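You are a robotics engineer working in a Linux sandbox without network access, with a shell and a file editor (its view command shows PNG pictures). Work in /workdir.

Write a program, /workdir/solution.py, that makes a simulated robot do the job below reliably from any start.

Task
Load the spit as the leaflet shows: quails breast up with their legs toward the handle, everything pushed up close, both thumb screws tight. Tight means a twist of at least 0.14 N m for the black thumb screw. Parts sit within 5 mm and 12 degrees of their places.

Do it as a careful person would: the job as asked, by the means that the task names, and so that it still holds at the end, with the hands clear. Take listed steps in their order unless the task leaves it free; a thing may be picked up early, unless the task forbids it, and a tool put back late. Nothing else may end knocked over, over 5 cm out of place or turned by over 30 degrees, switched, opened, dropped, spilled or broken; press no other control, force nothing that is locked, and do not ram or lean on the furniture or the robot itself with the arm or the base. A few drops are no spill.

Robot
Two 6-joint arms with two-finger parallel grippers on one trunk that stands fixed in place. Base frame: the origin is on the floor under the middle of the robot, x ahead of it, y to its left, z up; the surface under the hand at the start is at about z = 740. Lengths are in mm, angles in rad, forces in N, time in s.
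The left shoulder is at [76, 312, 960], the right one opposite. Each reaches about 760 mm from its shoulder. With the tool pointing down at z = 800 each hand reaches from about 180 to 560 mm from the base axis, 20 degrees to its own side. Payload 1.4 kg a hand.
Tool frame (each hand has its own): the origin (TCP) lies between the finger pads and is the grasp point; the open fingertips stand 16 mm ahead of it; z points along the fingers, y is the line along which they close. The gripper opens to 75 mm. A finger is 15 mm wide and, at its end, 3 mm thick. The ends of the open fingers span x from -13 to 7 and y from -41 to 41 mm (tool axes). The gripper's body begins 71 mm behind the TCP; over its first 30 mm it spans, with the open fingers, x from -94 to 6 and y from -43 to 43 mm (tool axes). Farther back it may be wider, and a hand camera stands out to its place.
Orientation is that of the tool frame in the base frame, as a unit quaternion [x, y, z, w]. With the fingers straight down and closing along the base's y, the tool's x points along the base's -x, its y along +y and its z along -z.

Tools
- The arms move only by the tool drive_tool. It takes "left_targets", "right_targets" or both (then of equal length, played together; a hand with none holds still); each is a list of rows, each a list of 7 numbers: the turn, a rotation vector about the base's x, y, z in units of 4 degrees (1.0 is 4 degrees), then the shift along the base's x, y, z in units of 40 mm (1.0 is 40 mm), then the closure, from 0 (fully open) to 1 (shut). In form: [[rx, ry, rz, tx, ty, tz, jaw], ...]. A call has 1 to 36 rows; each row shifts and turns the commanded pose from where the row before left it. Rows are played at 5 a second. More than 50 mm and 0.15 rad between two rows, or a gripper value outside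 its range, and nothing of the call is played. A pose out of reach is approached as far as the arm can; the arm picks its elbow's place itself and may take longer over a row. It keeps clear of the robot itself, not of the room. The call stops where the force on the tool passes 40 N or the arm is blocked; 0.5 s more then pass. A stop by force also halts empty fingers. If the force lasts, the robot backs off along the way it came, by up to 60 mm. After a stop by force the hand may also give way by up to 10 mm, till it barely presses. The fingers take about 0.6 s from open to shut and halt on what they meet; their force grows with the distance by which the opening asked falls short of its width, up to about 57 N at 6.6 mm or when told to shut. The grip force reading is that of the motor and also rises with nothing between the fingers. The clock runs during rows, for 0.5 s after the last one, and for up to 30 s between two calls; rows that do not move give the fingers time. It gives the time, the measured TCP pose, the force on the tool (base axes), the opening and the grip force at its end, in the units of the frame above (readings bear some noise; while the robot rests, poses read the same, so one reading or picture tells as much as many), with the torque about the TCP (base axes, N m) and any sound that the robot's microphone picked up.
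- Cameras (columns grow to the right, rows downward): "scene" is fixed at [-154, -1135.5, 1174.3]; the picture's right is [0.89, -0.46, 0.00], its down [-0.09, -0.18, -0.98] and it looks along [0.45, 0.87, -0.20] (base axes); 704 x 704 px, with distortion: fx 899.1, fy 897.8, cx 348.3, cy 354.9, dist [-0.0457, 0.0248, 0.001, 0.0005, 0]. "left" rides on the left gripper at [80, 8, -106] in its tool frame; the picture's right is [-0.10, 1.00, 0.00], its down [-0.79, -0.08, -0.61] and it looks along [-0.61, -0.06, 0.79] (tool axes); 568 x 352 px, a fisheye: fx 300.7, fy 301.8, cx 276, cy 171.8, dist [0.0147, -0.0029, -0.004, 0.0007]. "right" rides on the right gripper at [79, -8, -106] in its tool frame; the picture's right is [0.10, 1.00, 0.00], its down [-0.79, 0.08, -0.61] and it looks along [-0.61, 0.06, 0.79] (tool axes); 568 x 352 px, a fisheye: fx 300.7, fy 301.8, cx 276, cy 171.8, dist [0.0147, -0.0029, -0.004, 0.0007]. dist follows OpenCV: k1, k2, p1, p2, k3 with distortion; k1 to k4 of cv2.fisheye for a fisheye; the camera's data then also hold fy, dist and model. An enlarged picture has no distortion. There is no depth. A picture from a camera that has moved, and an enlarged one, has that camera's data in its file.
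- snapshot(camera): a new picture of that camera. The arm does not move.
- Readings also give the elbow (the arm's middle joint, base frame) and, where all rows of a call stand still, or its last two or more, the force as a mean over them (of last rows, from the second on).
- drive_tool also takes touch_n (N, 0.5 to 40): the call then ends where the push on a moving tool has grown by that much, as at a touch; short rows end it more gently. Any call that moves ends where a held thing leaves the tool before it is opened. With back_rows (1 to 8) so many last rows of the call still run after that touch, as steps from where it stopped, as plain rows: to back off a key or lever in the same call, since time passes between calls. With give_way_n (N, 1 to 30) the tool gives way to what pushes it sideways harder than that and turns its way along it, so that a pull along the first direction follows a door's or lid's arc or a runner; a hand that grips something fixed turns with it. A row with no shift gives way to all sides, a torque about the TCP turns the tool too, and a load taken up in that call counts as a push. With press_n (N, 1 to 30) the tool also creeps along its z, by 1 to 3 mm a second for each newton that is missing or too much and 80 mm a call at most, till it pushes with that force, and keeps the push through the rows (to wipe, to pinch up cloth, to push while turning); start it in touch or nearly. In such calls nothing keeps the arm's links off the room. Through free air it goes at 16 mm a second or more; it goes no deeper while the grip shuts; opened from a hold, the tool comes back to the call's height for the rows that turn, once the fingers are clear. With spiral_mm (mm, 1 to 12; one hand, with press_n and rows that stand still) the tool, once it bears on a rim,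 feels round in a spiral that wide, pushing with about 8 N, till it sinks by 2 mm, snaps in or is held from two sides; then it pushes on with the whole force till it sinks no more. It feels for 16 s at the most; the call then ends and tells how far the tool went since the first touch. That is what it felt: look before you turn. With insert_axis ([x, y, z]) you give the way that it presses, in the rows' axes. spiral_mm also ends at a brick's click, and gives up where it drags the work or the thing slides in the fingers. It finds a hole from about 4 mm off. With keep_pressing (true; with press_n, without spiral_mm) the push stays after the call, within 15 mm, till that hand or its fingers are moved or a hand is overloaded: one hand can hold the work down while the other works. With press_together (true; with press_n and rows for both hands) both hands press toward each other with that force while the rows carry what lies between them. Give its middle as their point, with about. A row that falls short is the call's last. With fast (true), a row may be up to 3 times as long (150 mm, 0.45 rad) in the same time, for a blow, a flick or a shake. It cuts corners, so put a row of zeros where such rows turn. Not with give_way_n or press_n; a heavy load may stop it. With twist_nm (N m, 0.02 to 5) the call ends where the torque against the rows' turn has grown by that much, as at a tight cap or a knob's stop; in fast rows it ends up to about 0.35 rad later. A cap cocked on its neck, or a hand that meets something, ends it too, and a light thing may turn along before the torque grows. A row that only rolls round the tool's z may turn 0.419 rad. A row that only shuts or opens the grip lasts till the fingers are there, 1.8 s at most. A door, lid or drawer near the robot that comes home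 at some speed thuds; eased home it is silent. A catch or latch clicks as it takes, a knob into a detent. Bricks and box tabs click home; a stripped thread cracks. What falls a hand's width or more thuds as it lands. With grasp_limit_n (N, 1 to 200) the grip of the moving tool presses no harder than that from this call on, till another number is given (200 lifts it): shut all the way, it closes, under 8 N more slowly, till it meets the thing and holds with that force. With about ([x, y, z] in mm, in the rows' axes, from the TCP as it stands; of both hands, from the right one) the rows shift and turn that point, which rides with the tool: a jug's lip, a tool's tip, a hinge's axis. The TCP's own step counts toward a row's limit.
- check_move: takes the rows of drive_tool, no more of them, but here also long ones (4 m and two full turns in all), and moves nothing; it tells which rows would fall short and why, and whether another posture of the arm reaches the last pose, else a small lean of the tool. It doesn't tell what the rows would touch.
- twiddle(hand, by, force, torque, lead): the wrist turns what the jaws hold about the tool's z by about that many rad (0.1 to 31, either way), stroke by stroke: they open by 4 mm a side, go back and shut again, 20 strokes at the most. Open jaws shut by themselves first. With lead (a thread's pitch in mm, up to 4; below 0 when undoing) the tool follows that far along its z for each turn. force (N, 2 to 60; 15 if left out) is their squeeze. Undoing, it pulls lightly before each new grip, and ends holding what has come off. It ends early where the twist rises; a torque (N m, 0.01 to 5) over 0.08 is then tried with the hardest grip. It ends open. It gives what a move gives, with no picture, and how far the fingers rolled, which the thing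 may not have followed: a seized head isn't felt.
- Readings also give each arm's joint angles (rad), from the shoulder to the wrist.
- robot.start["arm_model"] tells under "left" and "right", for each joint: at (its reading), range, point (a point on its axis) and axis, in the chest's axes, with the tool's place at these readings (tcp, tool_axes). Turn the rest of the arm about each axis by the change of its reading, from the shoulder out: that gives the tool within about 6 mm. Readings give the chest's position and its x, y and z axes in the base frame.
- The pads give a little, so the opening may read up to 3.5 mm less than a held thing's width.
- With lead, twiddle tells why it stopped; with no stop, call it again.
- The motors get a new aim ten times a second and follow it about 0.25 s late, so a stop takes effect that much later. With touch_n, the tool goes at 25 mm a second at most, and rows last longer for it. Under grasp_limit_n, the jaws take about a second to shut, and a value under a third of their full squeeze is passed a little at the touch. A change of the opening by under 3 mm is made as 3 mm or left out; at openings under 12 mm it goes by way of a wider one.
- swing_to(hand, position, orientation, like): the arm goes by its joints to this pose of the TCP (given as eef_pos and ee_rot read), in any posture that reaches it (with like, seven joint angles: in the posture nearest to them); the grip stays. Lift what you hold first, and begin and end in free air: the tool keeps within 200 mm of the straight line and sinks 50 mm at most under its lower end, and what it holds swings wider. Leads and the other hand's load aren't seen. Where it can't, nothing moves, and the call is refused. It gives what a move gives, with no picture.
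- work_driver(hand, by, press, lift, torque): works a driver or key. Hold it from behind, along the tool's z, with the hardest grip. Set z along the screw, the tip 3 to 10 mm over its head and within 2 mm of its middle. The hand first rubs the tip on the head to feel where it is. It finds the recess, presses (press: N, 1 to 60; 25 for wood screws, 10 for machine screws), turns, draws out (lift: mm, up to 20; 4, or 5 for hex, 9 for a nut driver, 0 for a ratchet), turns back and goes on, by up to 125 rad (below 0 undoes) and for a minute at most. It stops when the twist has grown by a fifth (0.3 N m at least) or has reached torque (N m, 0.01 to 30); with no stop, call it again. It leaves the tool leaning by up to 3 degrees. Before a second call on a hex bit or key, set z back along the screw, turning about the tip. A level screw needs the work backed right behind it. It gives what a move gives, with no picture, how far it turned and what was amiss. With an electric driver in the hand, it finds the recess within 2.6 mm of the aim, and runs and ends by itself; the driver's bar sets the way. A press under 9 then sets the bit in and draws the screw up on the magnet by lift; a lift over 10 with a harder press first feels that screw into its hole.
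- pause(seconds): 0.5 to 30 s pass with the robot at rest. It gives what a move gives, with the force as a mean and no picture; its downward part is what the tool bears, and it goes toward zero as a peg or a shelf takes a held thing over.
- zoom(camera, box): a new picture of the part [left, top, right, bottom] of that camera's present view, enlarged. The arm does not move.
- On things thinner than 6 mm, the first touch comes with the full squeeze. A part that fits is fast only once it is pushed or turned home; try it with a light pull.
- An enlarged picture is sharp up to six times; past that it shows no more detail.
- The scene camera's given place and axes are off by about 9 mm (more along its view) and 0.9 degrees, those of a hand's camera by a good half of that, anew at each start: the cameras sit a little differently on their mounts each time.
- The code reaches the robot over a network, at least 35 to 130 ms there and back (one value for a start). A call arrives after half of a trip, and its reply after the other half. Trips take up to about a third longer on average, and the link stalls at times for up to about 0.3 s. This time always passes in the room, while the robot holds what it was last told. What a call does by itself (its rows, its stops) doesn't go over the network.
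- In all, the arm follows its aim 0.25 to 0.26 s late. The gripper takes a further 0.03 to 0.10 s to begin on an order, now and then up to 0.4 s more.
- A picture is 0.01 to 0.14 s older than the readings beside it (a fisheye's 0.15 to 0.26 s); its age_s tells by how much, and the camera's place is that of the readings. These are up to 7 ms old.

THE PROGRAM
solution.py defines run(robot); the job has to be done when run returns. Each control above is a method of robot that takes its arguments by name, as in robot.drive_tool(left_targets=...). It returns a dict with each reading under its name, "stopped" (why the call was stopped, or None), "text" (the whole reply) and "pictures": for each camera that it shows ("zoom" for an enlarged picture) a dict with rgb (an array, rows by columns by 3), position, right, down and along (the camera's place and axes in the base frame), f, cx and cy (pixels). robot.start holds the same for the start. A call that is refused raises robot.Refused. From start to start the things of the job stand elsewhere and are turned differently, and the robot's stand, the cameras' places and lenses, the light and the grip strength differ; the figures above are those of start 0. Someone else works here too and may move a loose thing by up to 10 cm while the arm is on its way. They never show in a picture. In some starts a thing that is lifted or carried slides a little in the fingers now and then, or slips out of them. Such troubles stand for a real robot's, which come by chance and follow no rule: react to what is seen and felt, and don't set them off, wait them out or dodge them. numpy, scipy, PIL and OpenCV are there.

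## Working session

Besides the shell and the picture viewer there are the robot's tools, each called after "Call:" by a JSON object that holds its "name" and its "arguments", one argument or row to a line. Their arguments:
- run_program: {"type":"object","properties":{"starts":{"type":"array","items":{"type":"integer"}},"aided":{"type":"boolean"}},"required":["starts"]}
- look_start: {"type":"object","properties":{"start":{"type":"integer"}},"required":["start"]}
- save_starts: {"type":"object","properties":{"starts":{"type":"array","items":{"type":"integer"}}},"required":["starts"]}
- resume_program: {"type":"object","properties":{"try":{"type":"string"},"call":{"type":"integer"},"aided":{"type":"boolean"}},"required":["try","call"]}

Start 0 reads:
time: 0.0
left_eef_pos: [248.3, 483.6, 1010.1]
left_ee_rot: [-0.008, 1.0, 0.004, -0.004]
left_ft_force: [1.3, 0.3, -0.4]
left_torque: [-0.01, 0.0, 0.02]
left_width: 75.1
left_grip_force: 0.1
left_joint angles: [-0.665, 0.099, 0.0, 1.602, 1.442, 1.581, -0.649]
left_elbow: [95.8, 327.9, 1223.0]
right_eef_pos: [278.9, -443.9, 1010.3]
right_ee_rot: [0.007, 1.0, -0.003, -0.002]
right_ft_force: [-0.5, 0.1, 0.2]
right_torque: [0.03, -0.01, -0.02]
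right_width: 75.1
right_grip_force: 0.1
right_joint angles: [-0.497, 0.11, 0.0, 1.588, 1.442, 1.58, -0.483]
right_elbow: [102.8, -323.1, 1222.0]
chest position: [-0.0, -0.1, 959.9]
chest axes: [[1.0, 0.0, 0.0], [0.0, 1.0, 0.0], [0.0, 0.0, 1.0]]
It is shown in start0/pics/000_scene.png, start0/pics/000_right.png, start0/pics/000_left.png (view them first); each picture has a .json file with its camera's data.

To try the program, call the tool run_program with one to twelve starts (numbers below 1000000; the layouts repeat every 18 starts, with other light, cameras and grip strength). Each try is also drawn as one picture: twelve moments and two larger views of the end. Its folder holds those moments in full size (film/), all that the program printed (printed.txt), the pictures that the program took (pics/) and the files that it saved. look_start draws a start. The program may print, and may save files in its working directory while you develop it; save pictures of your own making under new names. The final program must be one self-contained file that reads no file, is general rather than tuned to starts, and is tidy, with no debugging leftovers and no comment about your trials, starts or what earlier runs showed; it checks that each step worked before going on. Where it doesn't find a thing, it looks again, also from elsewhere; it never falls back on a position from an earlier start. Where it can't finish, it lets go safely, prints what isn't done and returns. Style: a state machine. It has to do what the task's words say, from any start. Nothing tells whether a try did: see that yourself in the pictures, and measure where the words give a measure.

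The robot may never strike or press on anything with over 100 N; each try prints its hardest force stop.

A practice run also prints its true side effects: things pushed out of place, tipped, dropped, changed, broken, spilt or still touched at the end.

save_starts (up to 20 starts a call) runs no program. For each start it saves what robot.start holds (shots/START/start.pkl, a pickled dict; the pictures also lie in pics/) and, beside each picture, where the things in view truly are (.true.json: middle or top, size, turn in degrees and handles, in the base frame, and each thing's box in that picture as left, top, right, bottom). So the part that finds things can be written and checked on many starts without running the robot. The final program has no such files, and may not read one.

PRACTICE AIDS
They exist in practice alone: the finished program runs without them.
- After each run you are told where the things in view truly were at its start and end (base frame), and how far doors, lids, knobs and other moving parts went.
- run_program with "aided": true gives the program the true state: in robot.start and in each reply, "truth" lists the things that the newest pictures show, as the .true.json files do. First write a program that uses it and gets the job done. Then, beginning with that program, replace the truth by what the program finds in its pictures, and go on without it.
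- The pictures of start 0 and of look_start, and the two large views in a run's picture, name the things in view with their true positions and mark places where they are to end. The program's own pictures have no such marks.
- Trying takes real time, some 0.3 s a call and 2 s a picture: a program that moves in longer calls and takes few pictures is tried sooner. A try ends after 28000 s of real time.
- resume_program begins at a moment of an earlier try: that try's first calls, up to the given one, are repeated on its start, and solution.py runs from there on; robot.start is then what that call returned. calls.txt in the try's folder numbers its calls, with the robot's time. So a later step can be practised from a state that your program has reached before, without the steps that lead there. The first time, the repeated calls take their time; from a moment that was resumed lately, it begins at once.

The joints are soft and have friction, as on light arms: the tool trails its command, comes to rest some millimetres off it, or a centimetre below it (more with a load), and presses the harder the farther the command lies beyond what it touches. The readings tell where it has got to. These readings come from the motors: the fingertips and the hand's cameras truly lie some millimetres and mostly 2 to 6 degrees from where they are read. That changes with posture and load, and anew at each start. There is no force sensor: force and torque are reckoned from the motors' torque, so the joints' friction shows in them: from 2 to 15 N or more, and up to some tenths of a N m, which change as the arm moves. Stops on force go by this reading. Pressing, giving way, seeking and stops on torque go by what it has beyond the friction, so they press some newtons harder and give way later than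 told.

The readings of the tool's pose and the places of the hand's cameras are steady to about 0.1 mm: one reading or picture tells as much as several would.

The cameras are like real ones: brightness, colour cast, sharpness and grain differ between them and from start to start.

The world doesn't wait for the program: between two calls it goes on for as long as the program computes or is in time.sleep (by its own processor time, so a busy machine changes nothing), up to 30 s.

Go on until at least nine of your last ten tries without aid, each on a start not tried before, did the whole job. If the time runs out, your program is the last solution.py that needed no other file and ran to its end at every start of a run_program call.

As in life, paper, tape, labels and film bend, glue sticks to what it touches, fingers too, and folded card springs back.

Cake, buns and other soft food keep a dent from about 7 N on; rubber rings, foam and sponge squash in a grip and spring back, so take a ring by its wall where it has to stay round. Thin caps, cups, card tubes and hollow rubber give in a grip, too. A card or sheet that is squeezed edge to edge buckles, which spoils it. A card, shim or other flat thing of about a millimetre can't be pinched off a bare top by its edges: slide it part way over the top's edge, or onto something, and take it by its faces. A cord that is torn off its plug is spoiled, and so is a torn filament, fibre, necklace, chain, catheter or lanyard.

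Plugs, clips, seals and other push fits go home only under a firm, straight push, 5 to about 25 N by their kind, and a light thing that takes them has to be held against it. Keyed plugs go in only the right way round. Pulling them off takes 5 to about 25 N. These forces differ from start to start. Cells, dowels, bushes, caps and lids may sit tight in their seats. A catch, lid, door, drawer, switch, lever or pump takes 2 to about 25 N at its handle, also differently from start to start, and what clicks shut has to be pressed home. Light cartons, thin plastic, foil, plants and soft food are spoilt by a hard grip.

```bash
cd /workdir; ls -laR . | head -50; cat start0/pics/*.json; nproc; python3 -c "import cv2, scipy, numpy; print(cv2.__version__, scipy.__version__, numpy.__version__)"
```

```text
.:
total 16
drwxr-xr-x  4 agent agent 4096 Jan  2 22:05 .
drwxr-xr-x 22 root  root  4096 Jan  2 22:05 ..
drwxr-xr-x  2 agent agent 4096 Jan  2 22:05 pics
drwxr-xr-x  3 agent agent 4096 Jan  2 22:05 start0

./pics:
total 8
drwxr-xr-x 2 agent agent 4096 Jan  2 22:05 .
drwxr-xr-x 4 agent agent 4096 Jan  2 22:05 ..

./start0:
total 12
drwxr-xr-x 3 agent agent 4096 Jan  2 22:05 .
drwxr-xr-x 4 agent agent 4096 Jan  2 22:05 ..
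drwxr-xr-x 2 agent agent 4096 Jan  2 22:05 pics

./start0/pics:
total 1296
drwxr-xr-x 2 agent agent   4096 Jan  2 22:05 .
drwxr-xr-x 3 agent agent   4096 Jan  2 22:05 ..
-rw-r--r-- 1 agent agent    270 Jan  1  1970 000_left.json
-rw-r--r-- 1 agent agent 251457 Jan  1  1970 000_left.png
-rw-r--r-- 1 agent agent    274 Jan  1  1970 000_right.json
-rw-r--r-- 1 agent agent 324510 Jan  1  1970 000_right.png
-rw-r--r-- 1 agent agent    273 Jan  1  1970 000_scene.json
-rw-r--r-- 1 agent agent 721852 Jan  1  1970 000_scene.png
{"position": [169.8, 488.7, 1116.7], "right": [0.0812, 0.9966, 0.0072], "down": [0.7936, -0.069, 0.6045], "along": [0.603, -0.0435, -0.7966], "f": 300.7, "cx": 276.0, "cy": 171.8, "fy": 301.8, "dist": [0.0147, -0.0029, -0.004, 0.0007], "model": "fisheye", "age_s": 0.17}{"position": [200.2, -449.4, 1118.9], "right": [-0.0844, 0.9964, -0.0065], "down": [0.7904, 0.0709, 0.6085], "along": [0.6068, 0.0462, -0.7936], "f": 300.7, "cx": 276.0, "cy": 171.8, "fy": 301.8, "dist": [0.0147, -0.0029, -0.004, 0.0007], "model": "fisheye", "age_s": 0.225}{"position": [-154.0, -1135.5, 1174.3], "right": [0.8881, -0.4597, 0.0], "down": [-0.094, -0.1816, -0.9789], "along": [0.45, 0.8693, -0.2044], "f": 899.1, "cx": 348.3, "cy": 354.9, "fy": 897.8, "dist": [-0.0457, 0.0248, 0.001, 0.0005, 0], "model": "radial", "age_s": 0.031}2
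4.12.0 1.16.1 2.3.5
```

View /workdir/start0/pics/000_scene.png

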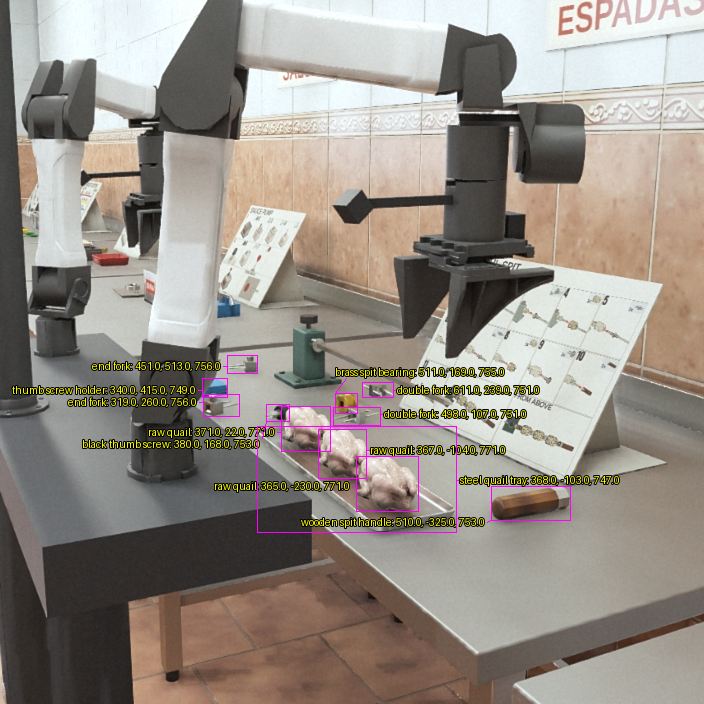

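View /workdir/start0/pics/000_right.png

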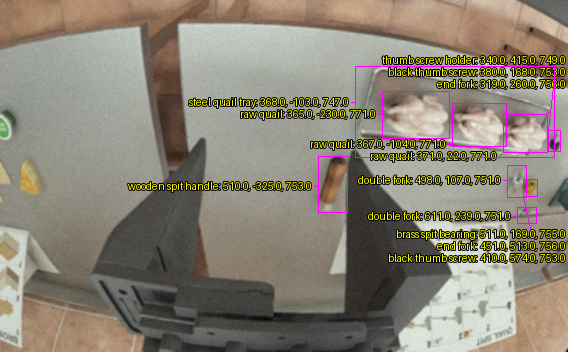

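View /workdir/start0/pics/000_left.png

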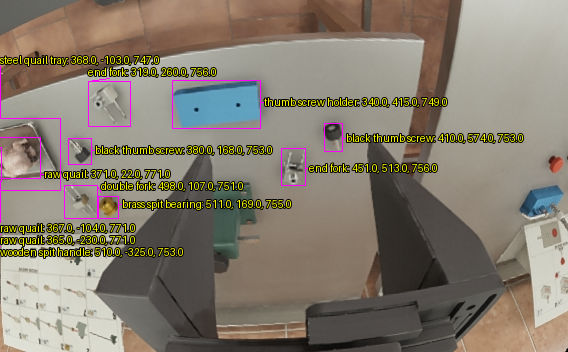

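Call:
{"name": "save_starts", "arguments": {
  "starts": [0,1,2,3,4,5,6,7,8,9,10,11,12,13,14,15,16,17]
}}

```text
shots/0: start.pkl, pics/000_scene.true.json, pics/000_right.true.json, pics/000_left.true.json
shots/1: start.pkl, pics/000_scene.true.json, pics/000_right.true.json, pics/000_left.true.json
shots/2: start.pkl, pics/000_scene.true.json, pics/000_right.true.json, pics/000_left.true.json
shots/3: start.pkl, pics/000_scene.true.json, pics/000_right.true.json, pics/000_left.true.json
shots/4: start.pkl, pics/000_scene.true.json, pics/000_right.true.json, pics/000_left.true.json
shots/5: start.pkl, pics/000_scene.true.json, pics/000_right.true.json, pics/000_left.true.json
shots/6: start.pkl, pics/000_scene.true.json, pics/000_right.true.json, pics/000_left.true.json
shots/7: start.pkl, pics/000_scene.true.json, pics/000_right.true.json, pics/000_left.true.json
shots/8: start.pkl, pics/000_scene.true.json, pics/000_right.true.json, pics/000_left.true.json
shots/9: start.pkl, pics/000_scene.true.json, pics/000_right.true.json, pics/000_left.true.json
shots/10: start.pkl, pics/000_scene.true.json, pics/000_right.true.json, pics/000_left.true.json
shots/11: start.pkl, pics/000_scene.true.json, pics/000_right.true.json, pics/000_left.true.json
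shots/12: start.pkl, pics/000_scene.true.json, pics/000_right.true.json, pics/000_left.true.json
shots/13: start.pkl, pics/000_scene.true.json, pics/000_right.true.json, pics/000_left.true.json
shots/14: start.pkl, pics/000_scene.true.json, pics/000_right.true.json, pics/000_left.true.json
shots/15: start.pkl, pics/000_scene.true.json, pics/000_right.true.json, pics/000_left.true.json
shots/16: start.pkl, pics/000_scene.true.json, pics/000_right.true.json, pics/000_left.true.json
shots/17: start.pkl, pics/000_scene.true.json, pics/000_right.true.json, pics/000_left.true.json
```

```bash
cd /workdir; ls -R shots | head -40; cat shots/0/pics/*scene.true.json 2>/dev/null || find . -name "*.true.json" | head
```

```text
shots:
0
1
10
11
12
13
14
15
16
17
2
3
4
5
6
7
8
9

shots/0:
pics
start.pkl

shots/0/pics:
000_left.json
000_left.png
000_left.true.json
000_right.json
000_right.png
000_right.true.json
000_scene.json
000_scene.png
000_scene.true.json

shots/1:
pics
start.pkl

shots/1/pics:
{"time_s": 0.0, "things": [{"name": "brass spit bearing", "centre": [511.0, 169.0, 755.0], "size": [24.0, 30.0, 30.0], "yaw": 16.0, "tilt": 0, "foot_top_z": [740.0, 770.0], "box": [335, 393, 357, 413]}, {"name": "end fork", "centre": [451.0, 513.0, 756.0], "size": [57.0, 28.0, 32.0], "yaw": 167.0, "tilt": 0, "foot_top_z": [740.0, 772.0], "box": [227, 355, 257, 373]}, {"name": "raw quail", "centre": [371.0, 22.0, 771.0], "size": [94.0, 58.0, 54.0], "yaw": -87.0, "tilt": 0, "foot_top_z": [744.0, 798.0], "box": [281, 406, 330, 451]}, {"name": "double fork", "centre": [498.0, 107.0, 751.0], "size": [84.0, 28.0, 22.0], "yaw": -167.0, "tilt": 0, "foot_top_z": [740.0, 762.0], "box": [333, 407, 380, 425]}, {"name": "raw quail", "centre": [367.0, -104.0, 771.0], "size": [94.0, 58.0, 54.0], "yaw":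 -96.0, "tilt": 0, "foot_top_z": [744.0, 798.0], "box": [318, 429, 366, 478]}, {"name": "double fork", "centre": [611.0, 239.0, 751.0], "size": [84.0, 28.0, 22.0], "yaw": 86.0, "tilt": 0, "foot_top_z": [740.0, 762.0], "box": [362, 382, 393, 397]}, {"name": "raw quail", "centre": [365.0, -230.0, 771.0], "size": [94.0, 58.0, 54.0], "yaw": -88.0, "tilt": 0, "foot_top_z": [744.0, 798.0], "box": [356, 456, 418, 511]}, {"name": "end fork", "centre": [319.0, 260.0, 756.0], "size": [57.0, 28.0, 32.0], "yaw": 17.0, "tilt": 0, "foot_top_z": [740.0, 772.0], "box": [203, 394, 239, 416]}, {"name": "wooden spit handle", "centre": [510.0, -325.0, 753.0], "size": [100.0, 27.0, 27.0], "yaw": 177.0, "tilt": 0, "foot_top_z": [740.0, 767.0], "box": [491, 486, 570, 520]}, {"name": "black thumb screw", "centre": [380.0, 168.0, 753.0], "size": [25.0, 25.0, 41.0], "yaw": 109.0, "tilt": 90, "foot_top_z": [736.0, 769.0], "box": [266, 404, 289, 421]}, {"name": "black thumb screw", "centre": [410.0, 574.0, 753.0], "size": [25.0, 25.0, 41.0], "yaw": 107.0, "tilt": 90, "foot_top_z": [739.0, 766.0]}, {"name": "thumb screw holder", "centre": [340.0, 415.0, 749.0], "size": [110.0, 50.0, 18.0], "yaw": -90.0, "tilt": 0, "foot_top_z": [740.0, 758.0], "box": [202, 378, 227, 397]}, {"name": "steel quail tray", "centre": [368.0, -103.0, 747.0], "size": [400.0, 115.0, 14.0], "yaw": -91.0, "tilt": 0, "foot_top_z": [740.0, 754.0], "box": [257, 426, 456, 532]}]}
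```

```bash
cd /workdir; cat > show_truth.py <<'E'
import json,sys,glob,pickle
for s in range(18):
    d={}
    for c in ['scene','left','right']:
        j=json.load(open(f'shots/{s}/pics/000_{c}.true.json'))
        for t in j['things']:
            d[(t['name'],tuple(t['centre']))]=t
        if s==0: print([k for k in j])
    print('START',s)
    for k in sorted(d):
        t=d[k]
        print('   ',t['name'],t['centre'],t['size'],t['yaw'],t['tilt'],{a:b for a,b in t.items() if a not in('name','centre','size','yaw','tilt','box')})
E
python3 show_truth.py; python3 -c "
import pickle
d=pickle.load(open('shots/0/start.pkl','rb'))
for k,v in d.items():
    if k=='pictures':
        for c,p in v.items(): print(c,{a:(b if a!='rgb' else b.shape) for a,b in p.items()})
    else: print(k,v)
"
```

```text
['time_s', 'things']
['time_s', 'things']
['time_s', 'things']
START 0
    black thumb screw [380.0, 168.0, 753.0] [25.0, 25.0, 41.0] 109.0 90 {'foot_top_z': [736.0, 769.0]}
    black thumb screw [410.0, 574.0, 753.0] [25.0, 25.0, 41.0] 107.0 90 {'foot_top_z': [739.0, 766.0]}
    brass spit bearing [511.0, 169.0, 755.0] [24.0, 30.0, 30.0] 16.0 0 {'foot_top_z': [740.0, 770.0]}
    double fork [498.0, 107.0, 751.0] [84.0, 28.0, 22.0] -167.0 0 {'foot_top_z': [740.0, 762.0]}
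    double fork [611.0, 239.0, 751.0] [84.0, 28.0, 22.0] 86.0 0 {'foot_top_z': [740.0, 762.0]}
    end fork [319.0, 260.0, 756.0] [57.0, 28.0, 32.0] 17.0 0 {'foot_top_z': [740.0, 772.0]}
    end fork [451.0, 513.0, 756.0] [57.0, 28.0, 32.0] 167.0 0 {'foot_top_z': [740.0, 772.0]}
    raw quail [365.0, -230.0, 771.0] [94.0, 58.0, 54.0] -88.0 0 {'foot_top_z': [744.0, 798.0]}
    raw quail [367.0, -104.0, 771.0] [94.0, 58.0, 54.0] -96.0 0 {'foot_top_z': [744.0, 798.0]}
    raw quail [371.0, 22.0, 771.0] [94.0, 58.0, 54.0] -87.0 0 {'foot_top_z': [744.0, 798.0]}
    steel quail tray [368.0, -103.0, 747.0] [400.0, 115.0, 14.0] -91.0 0 {'foot_top_z': [740.0, 754.0]}
    thumb screw holder [340.0, 415.0, 749.0] [110.0, 50.0, 18.0] -90.0 0 {'foot_top_z': [740.0, 758.0]}
    wooden spit handle [510.0, -325.0, 753.0] [100.0, 27.0, 27.0] 177.0 0 {'foot_top_z': [740.0, 767.0]}
START 1
    black thumb screw [255.0, -1.0, 749.0] [25.0, 25.0, 41.0] -138.0 70 {'foot_top_z': [728.0, 771.0]}
    black thumb screw [276.0, 205.0, 757.0] [25.0, 25.0, 41.0] -157.0 104 {'foot_top_z': [736.0, 777.0]}
    brass spit bearing [350.0, 442.0, 755.0] [24.0, 30.0, 30.0] 164.0 0 {'foot_top_z': [740.0, 770.0]}
    double fork [385.0, 35.0, 751.0] [84.0, 28.0, 22.0] 143.0 0 {'foot_top_z': [740.0, 762.0]}
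    double fork [453.0, 172.0, 751.0] [84.0, 28.0, 22.0] -38.0 0 {'foot_top_z': [740.0, 762.0]}
    end fork [316.0, 356.0, 756.0] [57.0, 28.0, 32.0] 84.0 0 {'foot_top_z': [740.0, 772.0]}
    end fork [412.0, 361.0, 756.0] [57.0, 28.0, 32.0] 145.0 0 {'foot_top_z': [740.0, 772.0]}
    raw quail [340.0, -388.0, 771.0] [94.0, 58.0, 54.0] -90.0 0 {'foot_top_z': [744.0, 798.0]}
    raw quail [347.0, -263.0, 771.0] [94.0, 58.0, 54.0] -98.0 0 {'foot_top_z': [744.0, 798.0]}
    raw quail [355.0, -137.0, 771.0] [94.0, 58.0, 54.0] -89.0 0 {'foot_top_z': [744.0, 798.0]}
    steel quail tray [347.0, -262.0, 747.0] [400.0, 115.0, 14.0] -93.0 0 {'foot_top_z': [740.0, 754.0]}
    thumb screw holder [312.0, 189.0, 749.0] [110.0, 50.0, 18.0] -98.0 0 {'foot_top_z': [740.0, 758.0]}
    wooden spit handle [591.0, -343.0, 753.0] [100.0, 27.0, 27.0] 131.0 0 {'foot_top_z': [740.0, 767.0]}
START 2
    black thumb screw [358.0, 119.0, 753.0] [25.0, 25.0, 41.0] 114.0 90 {'foot_top_z': [740.0, 765.0]}
    black thumb screw [491.0, 222.0, 749.0] [25.0, 25.0, 41.0] -22.0 69 {'foot_top_z': [729.0, 770.0]}
    brass spit bearing [452.0, 380.0, 755.0] [24.0, 30.0, 30.0] 149.0 0 {'foot_top_z': [740.0, 770.0]}
    double fork [525.0, -54.0, 751.0] [84.0, 28.0, 22.0] -31.0 0 {'foot_top_z': [740.0, 762.0]}
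    double fork [542.0, 157.0, 751.0] [84.0, 28.0, 22.0] 26.0 0 {'foot_top_z': [740.0, 762.0]}
    end fork [557.0, 70.0, 756.0] [57.0, 28.0, 32.0] -85.0 0 {'foot_top_z': [740.0, 772.0]}
    end fork [693.0, 451.0, 756.0] [57.0, 28.0, 32.0] 79.0 0 {'foot_top_z': [740.0, 772.0]}
    raw quail [389.0, -39.0, 771.0] [94.0, 58.0, 54.0] -85.0 0 {'foot_top_z': [744.0, 798.0]}
    raw quail [390.0, -165.0, 771.0] [94.0, 58.0, 54.0] -94.0 0 {'foot_top_z': [744.0, 798.0]}
    raw quail [392.0, -291.0, 771.0] [94.0, 58.0, 54.0] -86.0 0 {'foot_top_z': [744.0, 798.0]}
    steel quail tray [390.0, -164.0, 747.0] [400.0, 115.0, 14.0] -89.0 0 {'foot_top_z': [740.0, 754.0]}
    thumb screw holder [390.0, 365.0, 749.0] [110.0, 50.0, 18.0] -90.0 0 {'foot_top_z': [740.0, 758.0]}
    wooden spit handle [592.0, -299.0, 753.0] [100.0, 27.0, 27.0] -84.0 0 {'foot_top_z': [740.0, 767.0]}
START 3
    black thumb screw [499.0, 168.0, 753.0] [25.0, 25.0, 41.0] 163.0 90 {'foot_top_z': [736.0, 769.0]}
    black thumb screw [617.0, 354.0, 753.0] [25.0, 25.0, 41.0] -176.0 90 {'foot_top_z': [739.0, 767.0]}
    brass spit bearing [445.0, 154.0, 755.0] [24.0, 30.0, 30.0] 109.0 0 {'foot_top_z': [740.0, 770.0]}
    double fork [380.0, 59.0, 751.0] [84.0, 28.0, 22.0] 134.0 0 {'foot_top_z': [740.0, 762.0]}
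    double fork [638.0, 38.0, 751.0] [84.0, 28.0, 22.0] -69.0 0 {'foot_top_z': [740.0, 762.0]}
    end fork [468.0, 7.0, 756.0] [57.0, 28.0, 32.0] -106.0 0 {'foot_top_z': [740.0, 772.0]}
    end fork [576.0, 204.0, 756.0] [57.0, 28.0, 32.0] 67.0 0 {'foot_top_z': [740.0, 772.0]}
    raw quail [353.0, -387.0, 771.0] [94.0, 58.0, 54.0] -91.0 0 {'foot_top_z': [744.0, 798.0]}
    raw quail [361.0, -262.0, 771.0] [94.0, 58.0, 54.0] -99.0 0 {'foot_top_z': [744.0, 798.0]}
    raw quail [370.0, -136.0, 771.0] [94.0, 58.0, 54.0] -90.0 0 {'foot_top_z': [744.0, 798.0]}
    steel quail tray [361.0, -261.0, 747.0] [400.0, 115.0, 14.0] -94.0 0 {'foot_top_z': [740.0, 754.0]}
    thumb screw holder [340.0, 315.0, 749.0] [110.0, 50.0, 18.0] -90.0 0 {'foot_top_z': [740.0, 758.0]}
    wooden spit handle [637.0, -360.0, 753.0] [100.0, 27.0, 27.0] 170.0 0 {'foot_top_z': [740.0, 767.0]}
START 4
    black thumb screw [322.0, 373.0, 753.0] [25.0, 25.0, 41.0] -62.0 90 {'foot_top_z': [735.0, 770.0]}
    black thumb screw [429.0, 183.0, 749.0] [25.0, 25.0, 41.0] -7.0 70 {'foot_top_z': [728.0, 771.0]}
    brass spit bearing [522.0, 335.0, 755.0] [24.0, 30.0, 30.0] 71.0 0 {'foot_top_z': [740.0, 770.0]}
    double fork [316.0, 176.0, 751.0] [84.0, 28.0, 22.0] -25.0 0 {'foot_top_z': [740.0, 762.0]}
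    double fork [541.0, 231.0, 751.0] [84.0, 28.0, 22.0] -177.0 0 {'foot_top_z': [740.0, 762.0]}
    end fork [415.0, 335.0, 756.0] [57.0, 28.0, 32.0] -60.0 0 {'foot_top_z': [740.0, 772.0]}
    end fork [586.0, 396.0, 756.0] [57.0, 28.0, 32.0] -109.0 0 {'foot_top_z': [740.0, 772.0]}
    raw quail [439.0, -287.0, 771.0] [94.0, 58.0, 54.0] -90.0 0 {'foot_top_z': [744.0, 798.0]}
    raw quail [444.0, -161.0, 771.0] [94.0, 58.0, 54.0] -98.0 0 {'foot_top_z': [744.0, 798.0]}
    raw quail [451.0, -35.0, 771.0] [94.0, 58.0, 54.0] -89.0 0 {'foot_top_z': [744.0, 798.0]}
    steel quail tray [445.0, -160.0, 747.0] [400.0, 115.0, 14.0] -93.0 0 {'foot_top_z': [740.0, 754.0]}
    thumb screw holder [290.0, 465.0, 749.0] [110.0, 50.0, 18.0] -90.0 0 {'foot_top_z': [740.0, 758.0]}
    wooden spit handle [321.0, -194.0, 753.0] [100.0, 27.0, 27.0] 103.0 0 {'foot_top_z': [740.0, 767.0]}
START 5
    black thumb screw [322.0, 116.0, 752.0] [25.0, 25.0, 41.0] 60.0 90 {'foot_top_z': [740.0, 765.0]}
    black thumb screw [651.0, 148.0, 753.0] [25.0, 25.0, 41.0] 60.0 90 {'foot_top_z': [735.0, 770.0]}
    brass spit bearing [366.0, 430.0, 755.0] [24.0, 30.0, 30.0] 179.0 0 {'foot_top_z': [740.0, 770.0]}
    double fork [489.0, 119.0, 751.0] [84.0, 28.0, 22.0] 148.0 0 {'foot_top_z': [740.0, 762.0]}
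    double fork [552.0, -114.0, 751.0] [84.0, 28.0, 22.0] 11.0 0 {'foot_top_z': [740.0, 762.0]}
    end fork [300.0, 4.0, 756.0] [57.0, 28.0, 32.0] -139.0 0 {'foot_top_z': [740.0, 772.0]}
    end fork [461.0, 215.0, 756.0] [57.0, 28.0, 32.0] -9.0 0 {'foot_top_z': [740.0, 772.0]}
    raw quail [341.0, -380.0, 771.0] [94.0, 58.0, 54.0] -88.0 0 {'foot_top_z': [744.0, 798.0]}
    raw quail [343.0, -254.0, 771.0] [94.0, 58.0, 54.0] -96.0 0 {'foot_top_z': [744.0, 798.0]}
    raw quail [346.0, -128.0, 771.0] [94.0, 58.0, 54.0] -87.0 0 {'foot_top_z': [744.0, 798.0]}
    steel quail tray [343.0, -253.0, 747.0] [400.0, 115.0, 14.0] -91.0 0 {'foot_top_z': [740.0, 754.0]}
    thumb screw holder [340.0, 315.0, 749.0] [110.0, 50.0, 18.0] -90.0 0 {'foot_top_z': [740.0, 758.0]}
    wooden spit handle [491.0, -357.0, 753.0] [100.0, 27.0, 27.0] 171.0 0 {'foot_top_z': [740.0, 767.0]}
START 6
    black thumb screw [391.0, 414.0, 753.0] [25.0, 25.0, 41.0] -47.0 90 {'foot_top_z': [735.0, 770.0]}
    black thumb screw [466.0, 73.0, 749.0] [25.0, 25.0, 41.0] -4.0 70 {'foot_top_z': [728.0, 771.0]}
    brass spit bearing [408.0, 223.0, 755.0] [24.0, 30.0, 30.0] 90.0 0 {'foot_top_z': [740.0, 770.0]}
    double fork [321.0, 102.0, 751.0] [84.0, 28.0, 22.0] 150.0 0 {'foot_top_z': [740.0, 762.0]}
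    double fork [468.0, -19.0, 751.0] [84.0, 28.0, 22.0] -84.0 0 {'foot_top_z': [740.0, 762.0]}
    end fork [330.0, 250.0, 756.0] [57.0, 28.0, 32.0] 172.0 0 {'foot_top_z': [740.0, 772.0]}
    end fork [564.0, 405.0, 756.0] [57.0, 28.0, 32.0] 86.0 0 {'foot_top_z': [740.0, 772.0]}
    leaflet [663.0, -35.0, 873.0] [420.0, 193.0, 265.0] -102.0 0 {'foot_top_z': [740.0, 1005.0]}
    raw quail [299.0, -89.0, 771.0] [94.0, 58.0, 54.0] -83.0 0 {'foot_top_z': [744.0, 798.0]}
    raw quail [305.0, -215.0, 771.0] [94.0, 58.0, 54.0] -92.0 0 {'foot_top_z': [744.0, 798.0]}
    raw quail [313.0, -340.0, 771.0] [94.0, 58.0, 54.0] -84.0 0 {'foot_top_z': [744.0, 798.0]}
    steel quail tray [306.0, -214.0, 747.0] [400.0, 115.0, 14.0] -87.0 0 {'foot_top_z': [740.0, 754.0]}
    thumb screw holder [290.0, 365.0, 749.0] [110.0, 50.0, 18.0] -90.0 0 {'foot_top_z': [740.0, 758.0]}
    wooden spit handle [430.0, -166.0, 753.0] [100.0, 27.0, 27.0] 81.0 0 {'foot_top_z': [740.0, 767.0]}
START 7
    black thumb screw [432.0, 607.0, 753.0] [25.0, 25.0, 41.0] -170.0 90 {'foot_top_z': [736.0, 769.0]}
    black thumb screw [464.0, 458.0, 753.0] [25.0, 25.0, 41.0] 104.0 90 {'foot_top_z': [739.0, 766.0]}
    brass spit bearing [317.0, 133.0, 755.0] [24.0, 30.0, 30.0] 93.0 0 {'foot_top_z': [740.0, 770.0]}
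    double fork [468.0, 145.0, 751.0] [84.0, 28.0, 22.0] 27.0 0 {'foot_top_z': [740.0, 762.0]}
    double fork [480.0, 255.0, 751.0] [84.0, 28.0, 22.0] 45.0 0 {'foot_top_z': [740.0, 762.0]}
    end fork [381.0, 249.0, 756.0] [57.0, 28.0, 32.0] 104.0 0 {'foot_top_z': [740.0, 772.0]}
    end fork [437.0, 362.0, 756.0] [57.0, 28.0, 32.0] -148.0 0 {'foot_top_z': [740.0, 772.0]}
    raw quail [377.0, -332.0, 771.0] [94.0, 58.0, 54.0] -99.0 0 {'foot_top_z': [744.0, 798.0]}
    raw quail [403.0, -209.0, 771.0] [94.0, 58.0, 54.0] -107.0 0 {'foot_top_z': [744.0, 798.0]}
    raw quail [431.0, -86.0, 771.0] [94.0, 58.0, 54.0] -98.0 0 {'foot_top_z': [744.0, 798.0]}
    steel quail tray [404.0, -208.0, 747.0] [400.0, 115.0, 14.0] -102.0 0 {'foot_top_z': [740.0, 754.0]}
    thumb screw holder [340.0, 415.0, 749.0] [110.0, 50.0, 18.0] -90.0 0 {'foot_top_z': [740.0, 758.0]}
    wooden spit handle [598.0, -269.0, 753.0] [100.0, 27.0, 27.0] -108.0 0 {'foot_top_z': [740.0, 767.0]}
START 8
    black thumb screw [392.0, 358.0, 753.0] [25.0, 25.0, 41.0] -89.0 90 {'foot_top_z': [736.0, 769.0]}
    black thumb screw [425.0, 310.0, 753.0] [25.0, 25.0, 41.0] 173.0 90 {'foot_top_z': [735.0, 770.0]}
    brass spit bearing [452.0, 221.0, 755.0] [24.0, 30.0, 30.0] -68.0 0 {'foot_top_z': [740.0, 770.0]}
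    double fork [463.0, 439.0, 751.0] [84.0, 28.0, 22.0] -178.0 1 {'foot_top_z': [739.0, 763.0]}
    double fork [534.0, 233.0, 751.0] [84.0, 28.0, 22.0] -103.0 0 {'foot_top_z': [740.0, 762.0]}
    end fork [330.0, 175.0, 756.0] [57.0, 28.0, 32.0] -19.0 0 {'foot_top_z': [740.0, 772.0]}
    end fork [464.0, 106.0, 756.0] [57.0, 28.0, 32.0] -149.0 0 {'foot_top_z': [740.0, 772.0]}
    raw quail [350.0, -38.0, 771.0] [94.0, 58.0, 54.0] -81.0 0 {'foot_top_z': [744.0, 798.0]}
    raw quail [359.0, -164.0, 771.0] [94.0, 58.0, 54.0] -90.0 0 {'foot_top_z': [744.0, 798.0]}
    raw quail [369.0, -289.0, 771.0] [94.0, 58.0, 54.0] -82.0 0 {'foot_top_z': [744.0, 798.0]}
    steel quail tray [359.0, -163.0, 747.0] [400.0, 115.0, 14.0] -85.0 0 {'foot_top_z': [740.0, 754.0]}
    thumb screw holder [340.0, 415.0, 749.0] [110.0, 50.0, 18.0] -90.0 0 {'foot_top_z': [740.0, 758.0]}
    wooden spit handle [518.0, -45.0, 753.0] [100.0, 27.0, 27.0] 45.0 0 {'foot_top_z': [740.0, 767.0]}
START 9
    black thumb screw [427.0, 239.0, 749.0] [25.0, 25.0, 41.0] -107.0 69 {'foot_top_z': [727.0, 772.0]}
    black thumb screw [499.0, 191.0, 762.0] [25.0, 25.0, 41.0] -64.0 90 {'foot_top_z': [750.0, 775.0]}
    brass spit bearing [363.0, 66.0, 755.0] [24.0, 30.0, 30.0] 87.0 0 {'foot_top_z': [740.0, 770.0]}
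    double fork [493.0, 97.0, 751.0] [84.0, 28.0, 22.0] -68.0 0 {'foot_top_z': [740.0, 762.0]}
    double fork [583.0, 13.0, 751.0] [84.0, 28.0, 22.0] -133.0 0 {'foot_top_z': [740.0, 762.0]}
    end fork [415.0, -23.0, 756.0] [57.0, 28.0, 32.0] -160.0 0 {'foot_top_z': [740.0, 772.0]}
    end fork [503.0, -184.0, 756.0] [57.0, 28.0, 32.0] -62.0 0 {'foot_top_z': [740.0, 772.0]}
    raw quail [358.0, -496.0, 771.0] [94.0, 58.0, 54.0] -88.0 0 {'foot_top_z': [744.0, 798.0]}
    raw quail [360.0, -370.0, 771.0] [94.0, 58.0, 54.0] -96.0 0 {'foot_top_z': [744.0, 798.0]}
    raw quail [363.0, -244.0, 771.0] [94.0, 58.0, 54.0] -87.0 0 {'foot_top_z': [744.0, 798.0]}
    steel quail tray [361.0, -369.0, 747.0] [400.0, 115.0, 14.0] -91.0 0 {'foot_top_z': [740.0, 754.0]}
    thumb screw holder [340.0, 215.0, 749.0] [110.0, 50.0, 18.0] -90.0 0 {'foot_top_z': [740.0, 758.0]}
    wooden spit handle [626.0, -556.0, 753.0] [100.0, 27.0, 27.0] 158.0 0 {'foot_top_z': [740.0, 767.0]}
START 10
    black thumb screw [368.0, 100.0, 749.0] [25.0, 25.0, 41.0] -112.0 70 {'foot_top_z': [728.0, 771.0]}
    black thumb screw [580.0, 213.0, 753.0] [25.0, 25.0, 41.0] 116.0 90 {'foot_top_z': [739.0, 766.0]}
    brass spit bearing [330.0, 211.0, 755.0] [24.0, 30.0, 30.0] 144.0 0 {'foot_top_z': [740.0, 770.0]}
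    double fork [592.0, -192.0, 751.0] [84.0, 28.0, 22.0] -60.0 0 {'foot_top_z': [740.0, 762.0]}
    double fork [636.0, 327.0, 751.0] [84.0, 28.0, 22.0] -69.0 0 {'foot_top_z': [740.0, 762.0]}
    end fork [437.0, 176.0, 756.0] [57.0, 28.0, 32.0] 129.0 0 {'foot_top_z': [740.0, 772.0]}
    end fork [598.0, 135.0, 756.0] [57.0, 28.0, 32.0] -168.0 0 {'foot_top_z': [740.0, 772.0]}
    raw quail [376.0, -386.0, 771.0] [94.0, 58.0, 54.0] -89.0 0 {'foot_top_z': [744.0, 798.0]}
    raw quail [380.0, -260.0, 771.0] [94.0, 58.0, 54.0] -97.0 0 {'foot_top_z': [744.0, 798.0]}
    raw quail [384.0, -134.0, 771.0] [94.0, 58.0, 54.0] -88.0 0 {'foot_top_z': [744.0, 798.0]}
    steel quail tray [380.0, -259.0, 747.0] [400.0, 115.0, 14.0] -92.0 0 {'foot_top_z': [740.0, 754.0]}
    thumb screw holder [340.0, 315.0, 749.0] [110.0, 50.0, 18.0] -90.0 0 {'foot_top_z': [740.0, 758.0]}
    wooden spit handle [476.0, 68.0, 753.0] [100.0, 27.0, 27.0] 89.0 0 {'foot_top_z': [740.0, 767.0]}
START 11
    black thumb screw [338.0, 79.0, 753.0] [25.0, 25.0, 41.0] 39.0 90 {'foot_top_z': [739.0, 766.0]}
    black thumb screw [408.0, 179.0, 749.0] [25.0, 25.0, 41.0] 35.0 70 {'foot_top_z': [728.0, 771.0]}
    brass spit bearing [441.0, 413.0, 755.0] [24.0, 30.0, 30.0] -8.0 0 {'foot_top_z': [740.0, 770.0]}
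    double fork [552.0, 243.0, 751.0] [84.0, 28.0, 22.0] -135.0 0 {'foot_top_z': [740.0, 762.0]}
    double fork [631.0, 108.0, 751.0] [84.0, 28.0, 22.0] -79.0 0 {'foot_top_z': [740.0, 762.0]}
    end fork [434.0, 40.0, 756.0] [57.0, 28.0, 32.0] -154.0 0 {'foot_top_z': [740.0, 772.0]}
    end fork [617.0, 490.0, 756.0] [57.0, 28.0, 32.0] -10.0 0 {'foot_top_z': [740.0, 772.0]}
    raw quail [383.0, -126.0, 771.0] [94.0, 58.0, 54.0] -83.0 0 {'foot_top_z': [744.0, 798.0]}
    raw quail [388.0, -252.0, 771.0] [94.0, 58.0, 54.0] -92.0 0 {'foot_top_z': [744.0, 798.0]}
    raw quail [395.0, -378.0, 771.0] [94.0, 58.0, 54.0] -84.0 0 {'foot_top_z': [744.0, 798.0]}
    steel quail tray [389.0, -251.0, 747.0] [400.0, 115.0, 14.0] -87.0 0 {'foot_top_z': [740.0, 754.0]}
    thumb screw holder [340.0, 365.0, 749.0] [110.0, 50.0, 18.0] -90.0 0 {'foot_top_z': [740.0, 758.0]}
    wooden spit handle [499.0, -347.0, 753.0] [100.0, 27.0, 27.0] 94.0 0 {'foot_top_z': [740.0, 767.0]}
START 12
    black thumb screw [430.0, 486.0, 753.0] [25.0, 25.0, 41.0] -51.0 90 {'foot_top_z': [736.0, 769.0]}
    black thumb screw [470.0, 108.0, 749.0] [25.0, 25.0, 41.0] -64.0 69 {'foot_top_z': [728.0, 771.0]}
    brass spit bearing [506.0, 151.0, 755.0] [24.0, 30.0, 30.0] 102.0 0 {'foot_top_z': [740.0, 770.0]}
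    double fork [519.0, 404.0, 751.0] [84.0, 28.0, 22.0] 70.0 0 {'foot_top_z': [740.0, 762.0]}
    double fork [609.0, 7.0, 751.0] [84.0, 28.0, 22.0] 75.0 0 {'foot_top_z': [740.0, 762.0]}
    end fork [508.0, 498.0, 756.0] [57.0, 28.0, 32.0] -66.0 0 {'foot_top_z': [740.0, 772.0]}
    end fork [513.0, 284.0, 756.0] [57.0, 28.0, 32.0] -137.0 0 {'foot_top_z': [740.0, 772.0]}
    raw quail [447.0, -274.0, 771.0] [94.0, 58.0, 54.0] -89.0 0 {'foot_top_z': [744.0, 798.0]}
    raw quail [450.0, -148.0, 771.0] [94.0, 58.0, 54.0] -97.0 0 {'foot_top_z': [744.0, 798.0]}
    raw quail [455.0, -22.0, 771.0] [94.0, 58.0, 54.0] -88.0 0 {'foot_top_z': [744.0, 798.0]}
    thumb screw holder [440.0, 415.0, 749.0] [110.0, 50.0, 18.0] -90.0 0 {'foot_top_z': [740.0, 758.0]}
    wooden spit handle [599.0, -263.0, 753.0] [100.0, 27.0, 27.0] -115.0 0 {'foot_top_z': [740.0, 767.0]}
START 13
    black thumb screw [322.0, 503.0, 753.0] [25.0, 25.0, 41.0] -58.0 90 {'foot_top_z': [739.0, 766.0]}
    black thumb screw [383.0, 213.0, 753.0] [25.0, 25.0, 41.0] 180.0 90 {'foot_top_z': [736.0, 769.0]}
    brass spit bearing [421.0, 322.0, 755.0] [24.0, 30.0, 30.0] 66.0 0 {'foot_top_z': [740.0, 770.0]}
    double fork [471.0, 243.0, 751.0] [84.0, 28.0, 22.0] -90.0 0 {'foot_top_z': [740.0, 762.0]}
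    double fork [625.0, 145.0, 751.0] [84.0, 28.0, 22.0] 59.0 0 {'foot_top_z': [740.0, 762.0]}
    end fork [417.0, 509.0, 756.0] [57.0, 28.0, 32.0] -174.0 0 {'foot_top_z': [740.0, 772.0]}
    end fork [570.0, 466.0, 756.0] [57.0, 28.0, 32.0] 5.0 0 {'foot_top_z': [740.0, 772.0]}
    raw quail [449.0, 18.0, 771.0] [94.0, 58.0, 54.0] -85.0 0 {'foot_top_z': [744.0, 798.0]}
    raw quail [450.0, -108.0, 771.0] [94.0, 58.0, 54.0] -94.0 0 {'foot_top_z': [744.0, 798.0]}
    raw quail [452.0, -234.0, 771.0] [94.0, 58.0, 54.0] -86.0 0 {'foot_top_z': [744.0, 798.0]}
    steel quail tray [450.0, -107.0, 747.0] [400.0, 115.0, 14.0] -89.0 0 {'foot_top_z': [740.0, 754.0]}
    thumb screw holder [390.0, 415.0, 749.0] [110.0, 50.0, 18.0] -90.0 0 {'foot_top_z': [740.0, 758.0]}
    wooden spit handle [429.0, -375.0, 753.0] [100.0, 27.0, 27.0] -20.0 0 {'foot_top_z': [740.0, 767.0]}
START 14
    black thumb screw [384.0, 417.0, 753.0] [25.0, 25.0, 41.0] -171.0 90 {'foot_top_z': [740.0, 765.0]}
    black thumb screw [498.0, 193.0, 753.0] [25.0, 25.0, 41.0] 154.0 90 {'foot_top_z': [736.0, 769.0]}
    brass spit bearing [490.0, 141.0, 755.0] [24.0, 30.0, 30.0] 12.0 0 {'foot_top_z': [740.0, 770.0]}
    double fork [400.0, 87.0, 751.0] [84.0, 28.0, 22.0] -53.0 0 {'foot_top_z': [740.0, 762.0]}
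    double fork [635.0, 104.0, 751.0] [84.0, 28.0, 22.0] -159.0 0 {'foot_top_z': [740.0, 762.0]}
    end fork [505.0, 480.0, 756.0] [57.0, 28.0, 32.0] 143.0 0 {'foot_top_z': [740.0, 772.0]}
    end fork [623.0, 27.0, 756.0] [57.0, 28.0, 32.0] 118.0 0 {'foot_top_z': [740.0, 772.0]}
    raw quail [418.0, -193.0, 771.0] [94.0, 58.0, 54.0] -68.0 0 {'foot_top_z': [744.0, 798.0]}
    raw quail [455.0, -313.0, 771.0] [94.0, 58.0, 54.0] -77.0 0 {'foot_top_z': [744.0, 798.0]}
    raw quail [494.0, -433.0, 771.0] [94.0, 58.0, 54.0] -69.0 0 {'foot_top_z': [744.0, 798.0]}
    steel quail tray [455.0, -312.0, 747.0] [400.0, 115.0, 14.0] -72.0 0 {'foot_top_z': [740.0, 754.0]}
    thumb screw holder [390.0, 315.0, 749.0] [110.0, 50.0, 18.0] -90.0 0 {'foot_top_z': [740.0, 758.0]}
    wooden spit handle [696.0, -381.0, 753.0] [100.0, 27.0, 27.0] 57.0 0 {'foot_top_z': [740.0, 767.0]}
START 15
    black thumb screw [321.0, 362.0, 753.0] [25.0, 25.0, 41.0] -6.0 90 {'foot_top_z': [738.0, 768.0]}
    black thumb screw [580.0, 185.0, 753.0] [25.0, 25.0, 41.0] -88.0 90 {'foot_top_z': [736.0, 770.0]}
    brass spit bearing [277.0, 310.0, 755.0] [24.0, 30.0, 30.0] -146.0 0 {'foot_top_z': [740.0, 770.0]}
    double fork [383.0, 268.0, 751.0] [84.0, 28.0, 22.0] -175.0 0 {'foot_top_z': [740.0, 762.0]}
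    double fork [390.0, 478.0, 751.0] [84.0, 28.0, 22.0] -6.0 0 {'foot_top_z': [740.0, 762.0]}
    end fork [464.0, 106.0, 756.0] [57.0, 28.0, 32.0] -34.0 0 {'foot_top_z': [740.0, 772.0]}
    end fork [563.0, 69.0, 756.0] [57.0, 28.0, 32.0] -96.0 0 {'foot_top_z': [740.0, 772.0]}
    raw quail [292.0, -276.0, 771.0] [94.0, 58.0, 54.0] -88.0 0 {'foot_top_z': [744.0, 798.0]}
    raw quail [294.0, -150.0, 771.0] [94.0, 58.0, 54.0] -96.0 0 {'foot_top_z': [744.0, 798.0]}
    raw quail [298.0, -24.0, 771.0] [94.0, 58.0, 54.0] -87.0 0 {'foot_top_z': [744.0, 798.0]}
    steel quail tray [295.0, -149.0, 747.0] [400.0, 115.0, 14.0] -91.0 0 {'foot_top_z': [740.0, 754.0]}
    thumb screw holder [290.0, 415.0, 749.0] [110.0, 50.0, 18.0] -90.0 0 {'foot_top_z': [740.0, 758.0]}
    wooden spit handle [481.0, -214.0, 753.0] [100.0, 27.0, 27.0] -20.0 0 {'foot_top_z': [740.0, 767.0]}
START 16
    black thumb screw [419.0, 152.0, 753.0] [25.0, 25.0, 41.0] 85.0 90 {'foot_top_z': [735.0, 770.0]}
    black thumb screw [516.0, 394.0, 762.0] [25.0, 25.0, 41.0] 68.0 90 {'foot_top_z': [750.0, 775.0]}
    brass spit bearing [425.0, 405.0, 755.0] [24.0, 30.0, 30.0] 41.0 0 {'foot_top_z': [740.0, 770.0]}
    double fork [581.0, 174.0, 751.0] [84.0, 28.0, 22.0] 112.0 0 {'foot_top_z': [740.0, 762.0]}
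    double fork [585.0, -15.0, 751.0] [84.0, 28.0, 22.0] 107.0 0 {'foot_top_z': [740.0, 762.0]}
    end fork [335.0, 478.0, 756.0] [57.0, 28.0, 32.0] 148.0 0 {'foot_top_z': [740.0, 772.0]}
    end fork [470.0, 462.0, 756.0] [57.0, 28.0, 32.0] 164.0 0 {'foot_top_z': [740.0, 772.0]}
    raw quail [460.0, -284.0, 771.0] [94.0, 58.0, 54.0] -87.0 0 {'foot_top_z': [744.0, 798.0]}
    raw quail [460.0, -158.0, 771.0] [94.0, 58.0, 54.0] -95.0 0 {'foot_top_z': [744.0, 798.0]}
    raw quail [461.0, -32.0, 771.0] [94.0, 58.0, 54.0] -86.0 0 {'foot_top_z': [744.0, 798.0]}
    thumb screw holder [340.0, 365.0, 749.0] [110.0, 50.0, 18.0] -90.0 0 {'foot_top_z': [740.0, 758.0]}
    wooden spit handle [553.0, -439.0, 753.0] [100.0, 27.0, 27.0] 81.0 0 {'foot_top_z': [740.0, 767.0]}
START 17
    black thumb screw [404.0, 270.0, 769.0] [25.0, 25.0, 41.0] 130.0 0 {'foot_top_z': [749.0, 790.0]}
    black thumb screw [421.0, 379.0, 753.0] [25.0, 25.0, 41.0] 164.0 90 {'foot_top_z': [738.0, 767.0]}
    brass spit bearing [509.0, 253.0, 755.0] [24.0, 30.0, 30.0] -152.0 0 {'foot_top_z': [740.0, 770.0]}
    double fork [428.0, 58.0, 751.0] [84.0, 28.0, 22.0] 31.0 0 {'foot_top_z': [740.0, 762.0]}
    double fork [673.0, 79.0, 751.0] [84.0, 28.0, 22.0] 180.0 0 {'foot_top_z': [740.0, 762.0]}
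    end fork [592.0, 327.0, 756.0] [57.0, 28.0, 32.0] 14.0 0 {'foot_top_z': [740.0, 772.0]}
    end fork [619.0, -15.0, 756.0] [57.0, 28.0, 32.0] -43.0 0 {'foot_top_z': [740.0, 772.0]}
    raw quail [426.0, -194.0, 771.0] [94.0, 58.0, 54.0] -80.0 0 {'foot_top_z': [744.0, 798.0]}
    raw quail [438.0, -319.0, 771.0] [94.0, 58.0, 54.0] -89.0 0 {'foot_top_z': [744.0, 798.0]}
    raw quail [452.0, -444.0, 771.0] [94.0, 58.0, 54.0] -81.0 0 {'foot_top_z': [744.0, 798.0]}
    steel quail tray [438.0, -318.0, 747.0] [400.0, 115.0, 14.0] -84.0 0 {'foot_top_z': [740.0, 754.0]}
    thumb screw holder [407.0, 242.0, 749.0] [110.0, 50.0, 18.0] -83.0 0 {'foot_top_z': [740.0, 758.0]}
    wooden spit handle [634.0, -146.0, 753.0] [100.0, 27.0, 27.0] 101.0 0 {'foot_top_z': [740.0, 767.0]}
stopped None
text time: 0.0
left_eef_pos: [248.3, 483.6, 1010.1]
left_ee_rot: [-0.008, 1.0, 0.004, -0.004]
left_ft_force: [1.3, 0.3, -0.4]
left_torque: [-0.01, 0.0, 0.02]
left_width: 75.1
left_grip_force: 0.1
left_joint angles: [-0.665, 0.099, 0.0, 1.602, 1.442, 1.581, -0.649]
left_elbow: [95.8, 327.9, 1223.0]
right_eef_pos: [278.9, -443.9, 1010.3]
right_ee_rot: [0.007, 1.0, -0.003, -0.002]
right_ft_force: [-0.5, 0.1, 0.2]
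right_torque: [0.03, -0.01, -0.02]
right_width: 75.1
right_grip_force: 0.1
right_joint angles: [-0.497, 0.11, 0.0, 1.588, 1.442, 1.58, -0.483]
right_elbow: [102.8, -323.1, 1222.0]
chest position: [-0.0, -0.1, 959.9]
chest axes: [[1.0, 0.0, 0.0], [0.0, 1.0, 0.0], [0.0, 0.0, 1.0]]
time 0.0
left_eef_pos [248.3, 483.6, 1010.1]
left_ee_rot [-0.008, 1.0, 0.004, -0.004]
left_ft_force [1.3, 0.3, -0.4]
left_torque [-0.01, 0.0, 0.02]
left_width 75.1
left_grip_force 0.1
left_joint angles [-0.665, 0.099, 0.0, 1.602, 1.442, 1.581, -0.649]
left_elbow [95.8, 327.9, 1223.0]
right_eef_pos [278.9, -443.9, 1010.3]
right_ee_rot [0.007, 1.0, -0.003, -0.002]
right_ft_force [-0.5, 0.1, 0.2]
right_torque [0.03, -0.01, -0.02]
right_width 75.1
right_grip_force 0.1
right_joint angles [-0.497, 0.11, 0.0, 1.588, 1.442, 1.58, -0.483]
right_elbow [102.8, -323.1, 1222.0]
chest position [-0.0, -0.1, 959.9]
chest axes [[1.0, 0.0, 0.0], [0.0, 1.0, 0.0], [0.0, 0.0, 1.0]]
scene {'position': array([ -154. , -1135.5,  1174.3]), 'right': array([ 0.8881, -0.4597,  0.    ]), 'down': array([-0.094 , -0.1816, -0.9789]), 'along': array([ 0.45  ,  0.8693, -0.2044]), 'f': 899.1, 'cx': 348.3, 'cy': 354.9, 'fy': 897.8, 'dist': array([-0.0457,  0.0248,  0.001 ,  0.0005,  0.    ]), 'model': 'radial', 'age_s': 0.031, 'rgb': (704, 704, 3)}
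right {'position': array([ 200.2, -449.4, 1118.9]), 'right': array([-0.0844,  0.9964, -0.0065]), 'down': array([0.7904, 0.0709, 0.6085]), 'along': array([ 0.6068,  0.0462, -0.7936]), 'f': 300.7, 'cx': 276.0, 'cy': 171.8, 'fy': 301.8, 'dist': array([ 0.0147, -0.0029, -0.004 ,  0.0007]), 'model': 'fisheye', 'age_s': 0.225, 'rgb': (352, 568, 3)}
left {'position': array([ 169.8,  488.7, 1116.7]), 'right': array([0.0812, 0.9966, 0.0072]), 'down': array([ 0.7936, -0.069 ,  0.6045]), 'along': array([ 0.603 , -0.0435, -0.7966]), 'f': 300.7, 'cx': 276.0, 'cy': 171.8, 'fy': 301.8, 'dist': array([ 0.0147, -0.0029, -0.004 ,  0.0007]), 'model': 'fisheye', 'age_s': 0.17, 'rgb': (352, 568, 3)}
arm_model {'left': {'at': [-0.66445, 0.09931, 0.0, 1.60291, 1.44164, 1.58162, -0.64874], 'range': [[-2.58309, 3.01942], [-1.53589, 2.05949], [0.0, 0.0], [0.03491, 3.05433], [-1.53589, 1.53589], [0.03491, 3.10669], [-2.05949, 2.05949]], 'point': [[60.0, 300.0, -40.9], [75.8, 312.3, 0.0], [75.8, 312.3, 0.0], [96.4, 328.4, 262.7], [293.8, 483.0, 290.1], [324.7, 507.3, 216.0], [293.3, 483.2, 180.8]], 'axis': [[0.0, 0.0, -1.0], [-0.6166, 0.7873, 0.0], [0.0, 0.0, 0.0], [-0.6166, 0.7873, 0.0], [-0.6166, 0.7873, 0.0], [0.7873, 0.6166, -0.0022], [0.0085, -0.0072, 0.9999]], 'slides': [False, False, False, False, False, False, False], 'tcp': [248.2, 483.5, 50.1], 'tool_axes': [[-0.9998, -0.0157, 0.0084], [-0.0157, 0.9999, 0.0073], [-0.0085, 0.0072, -0.9999]]}, 'right': {'at': [-0.49794, 0.11013, 0.0, 1.58895, 1.44217, 1.57917, -0.48381], 'range': [[-2.58309, 3.01942], [-1.53589, 2.05949], [0.0, 0.0], [0.03491, 3.05433], [-1.53589, 1.53589], [0.03491, 3.10669], [-2.05949, 2.05949]], 'point': [[60.0, -300.0, -40.9], [77.6, -309.5, 0.0], [77.6, -309.5, 0.0], [103.1, -323.4, 262.4], [323.3, -443.1, 290.6], [358.0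, -462.0, 216.6], [323.2, -443.4, 181.3]], 'axis': [[0.0, 0.0, 1.0], [0.4776, 0.8786, 0.0], [0.0, 0.0, 0.0], [0.4776, 0.8786, 0.0], [0.4776, 0.8786, 0.0], [-0.8786, 0.4776, -0.0004], [-0.0037, -0.0075, -1.0]], 'slides': [False, False, False, False, False, False, False], 'tcp': [278.7, -443.8, 50.4], 'tool_axes': [[-0.9999, 0.0141, 0.0036], [0.0141, 0.9999, -0.0076], [-0.0037, -0.0075, -1.0]]}}
```

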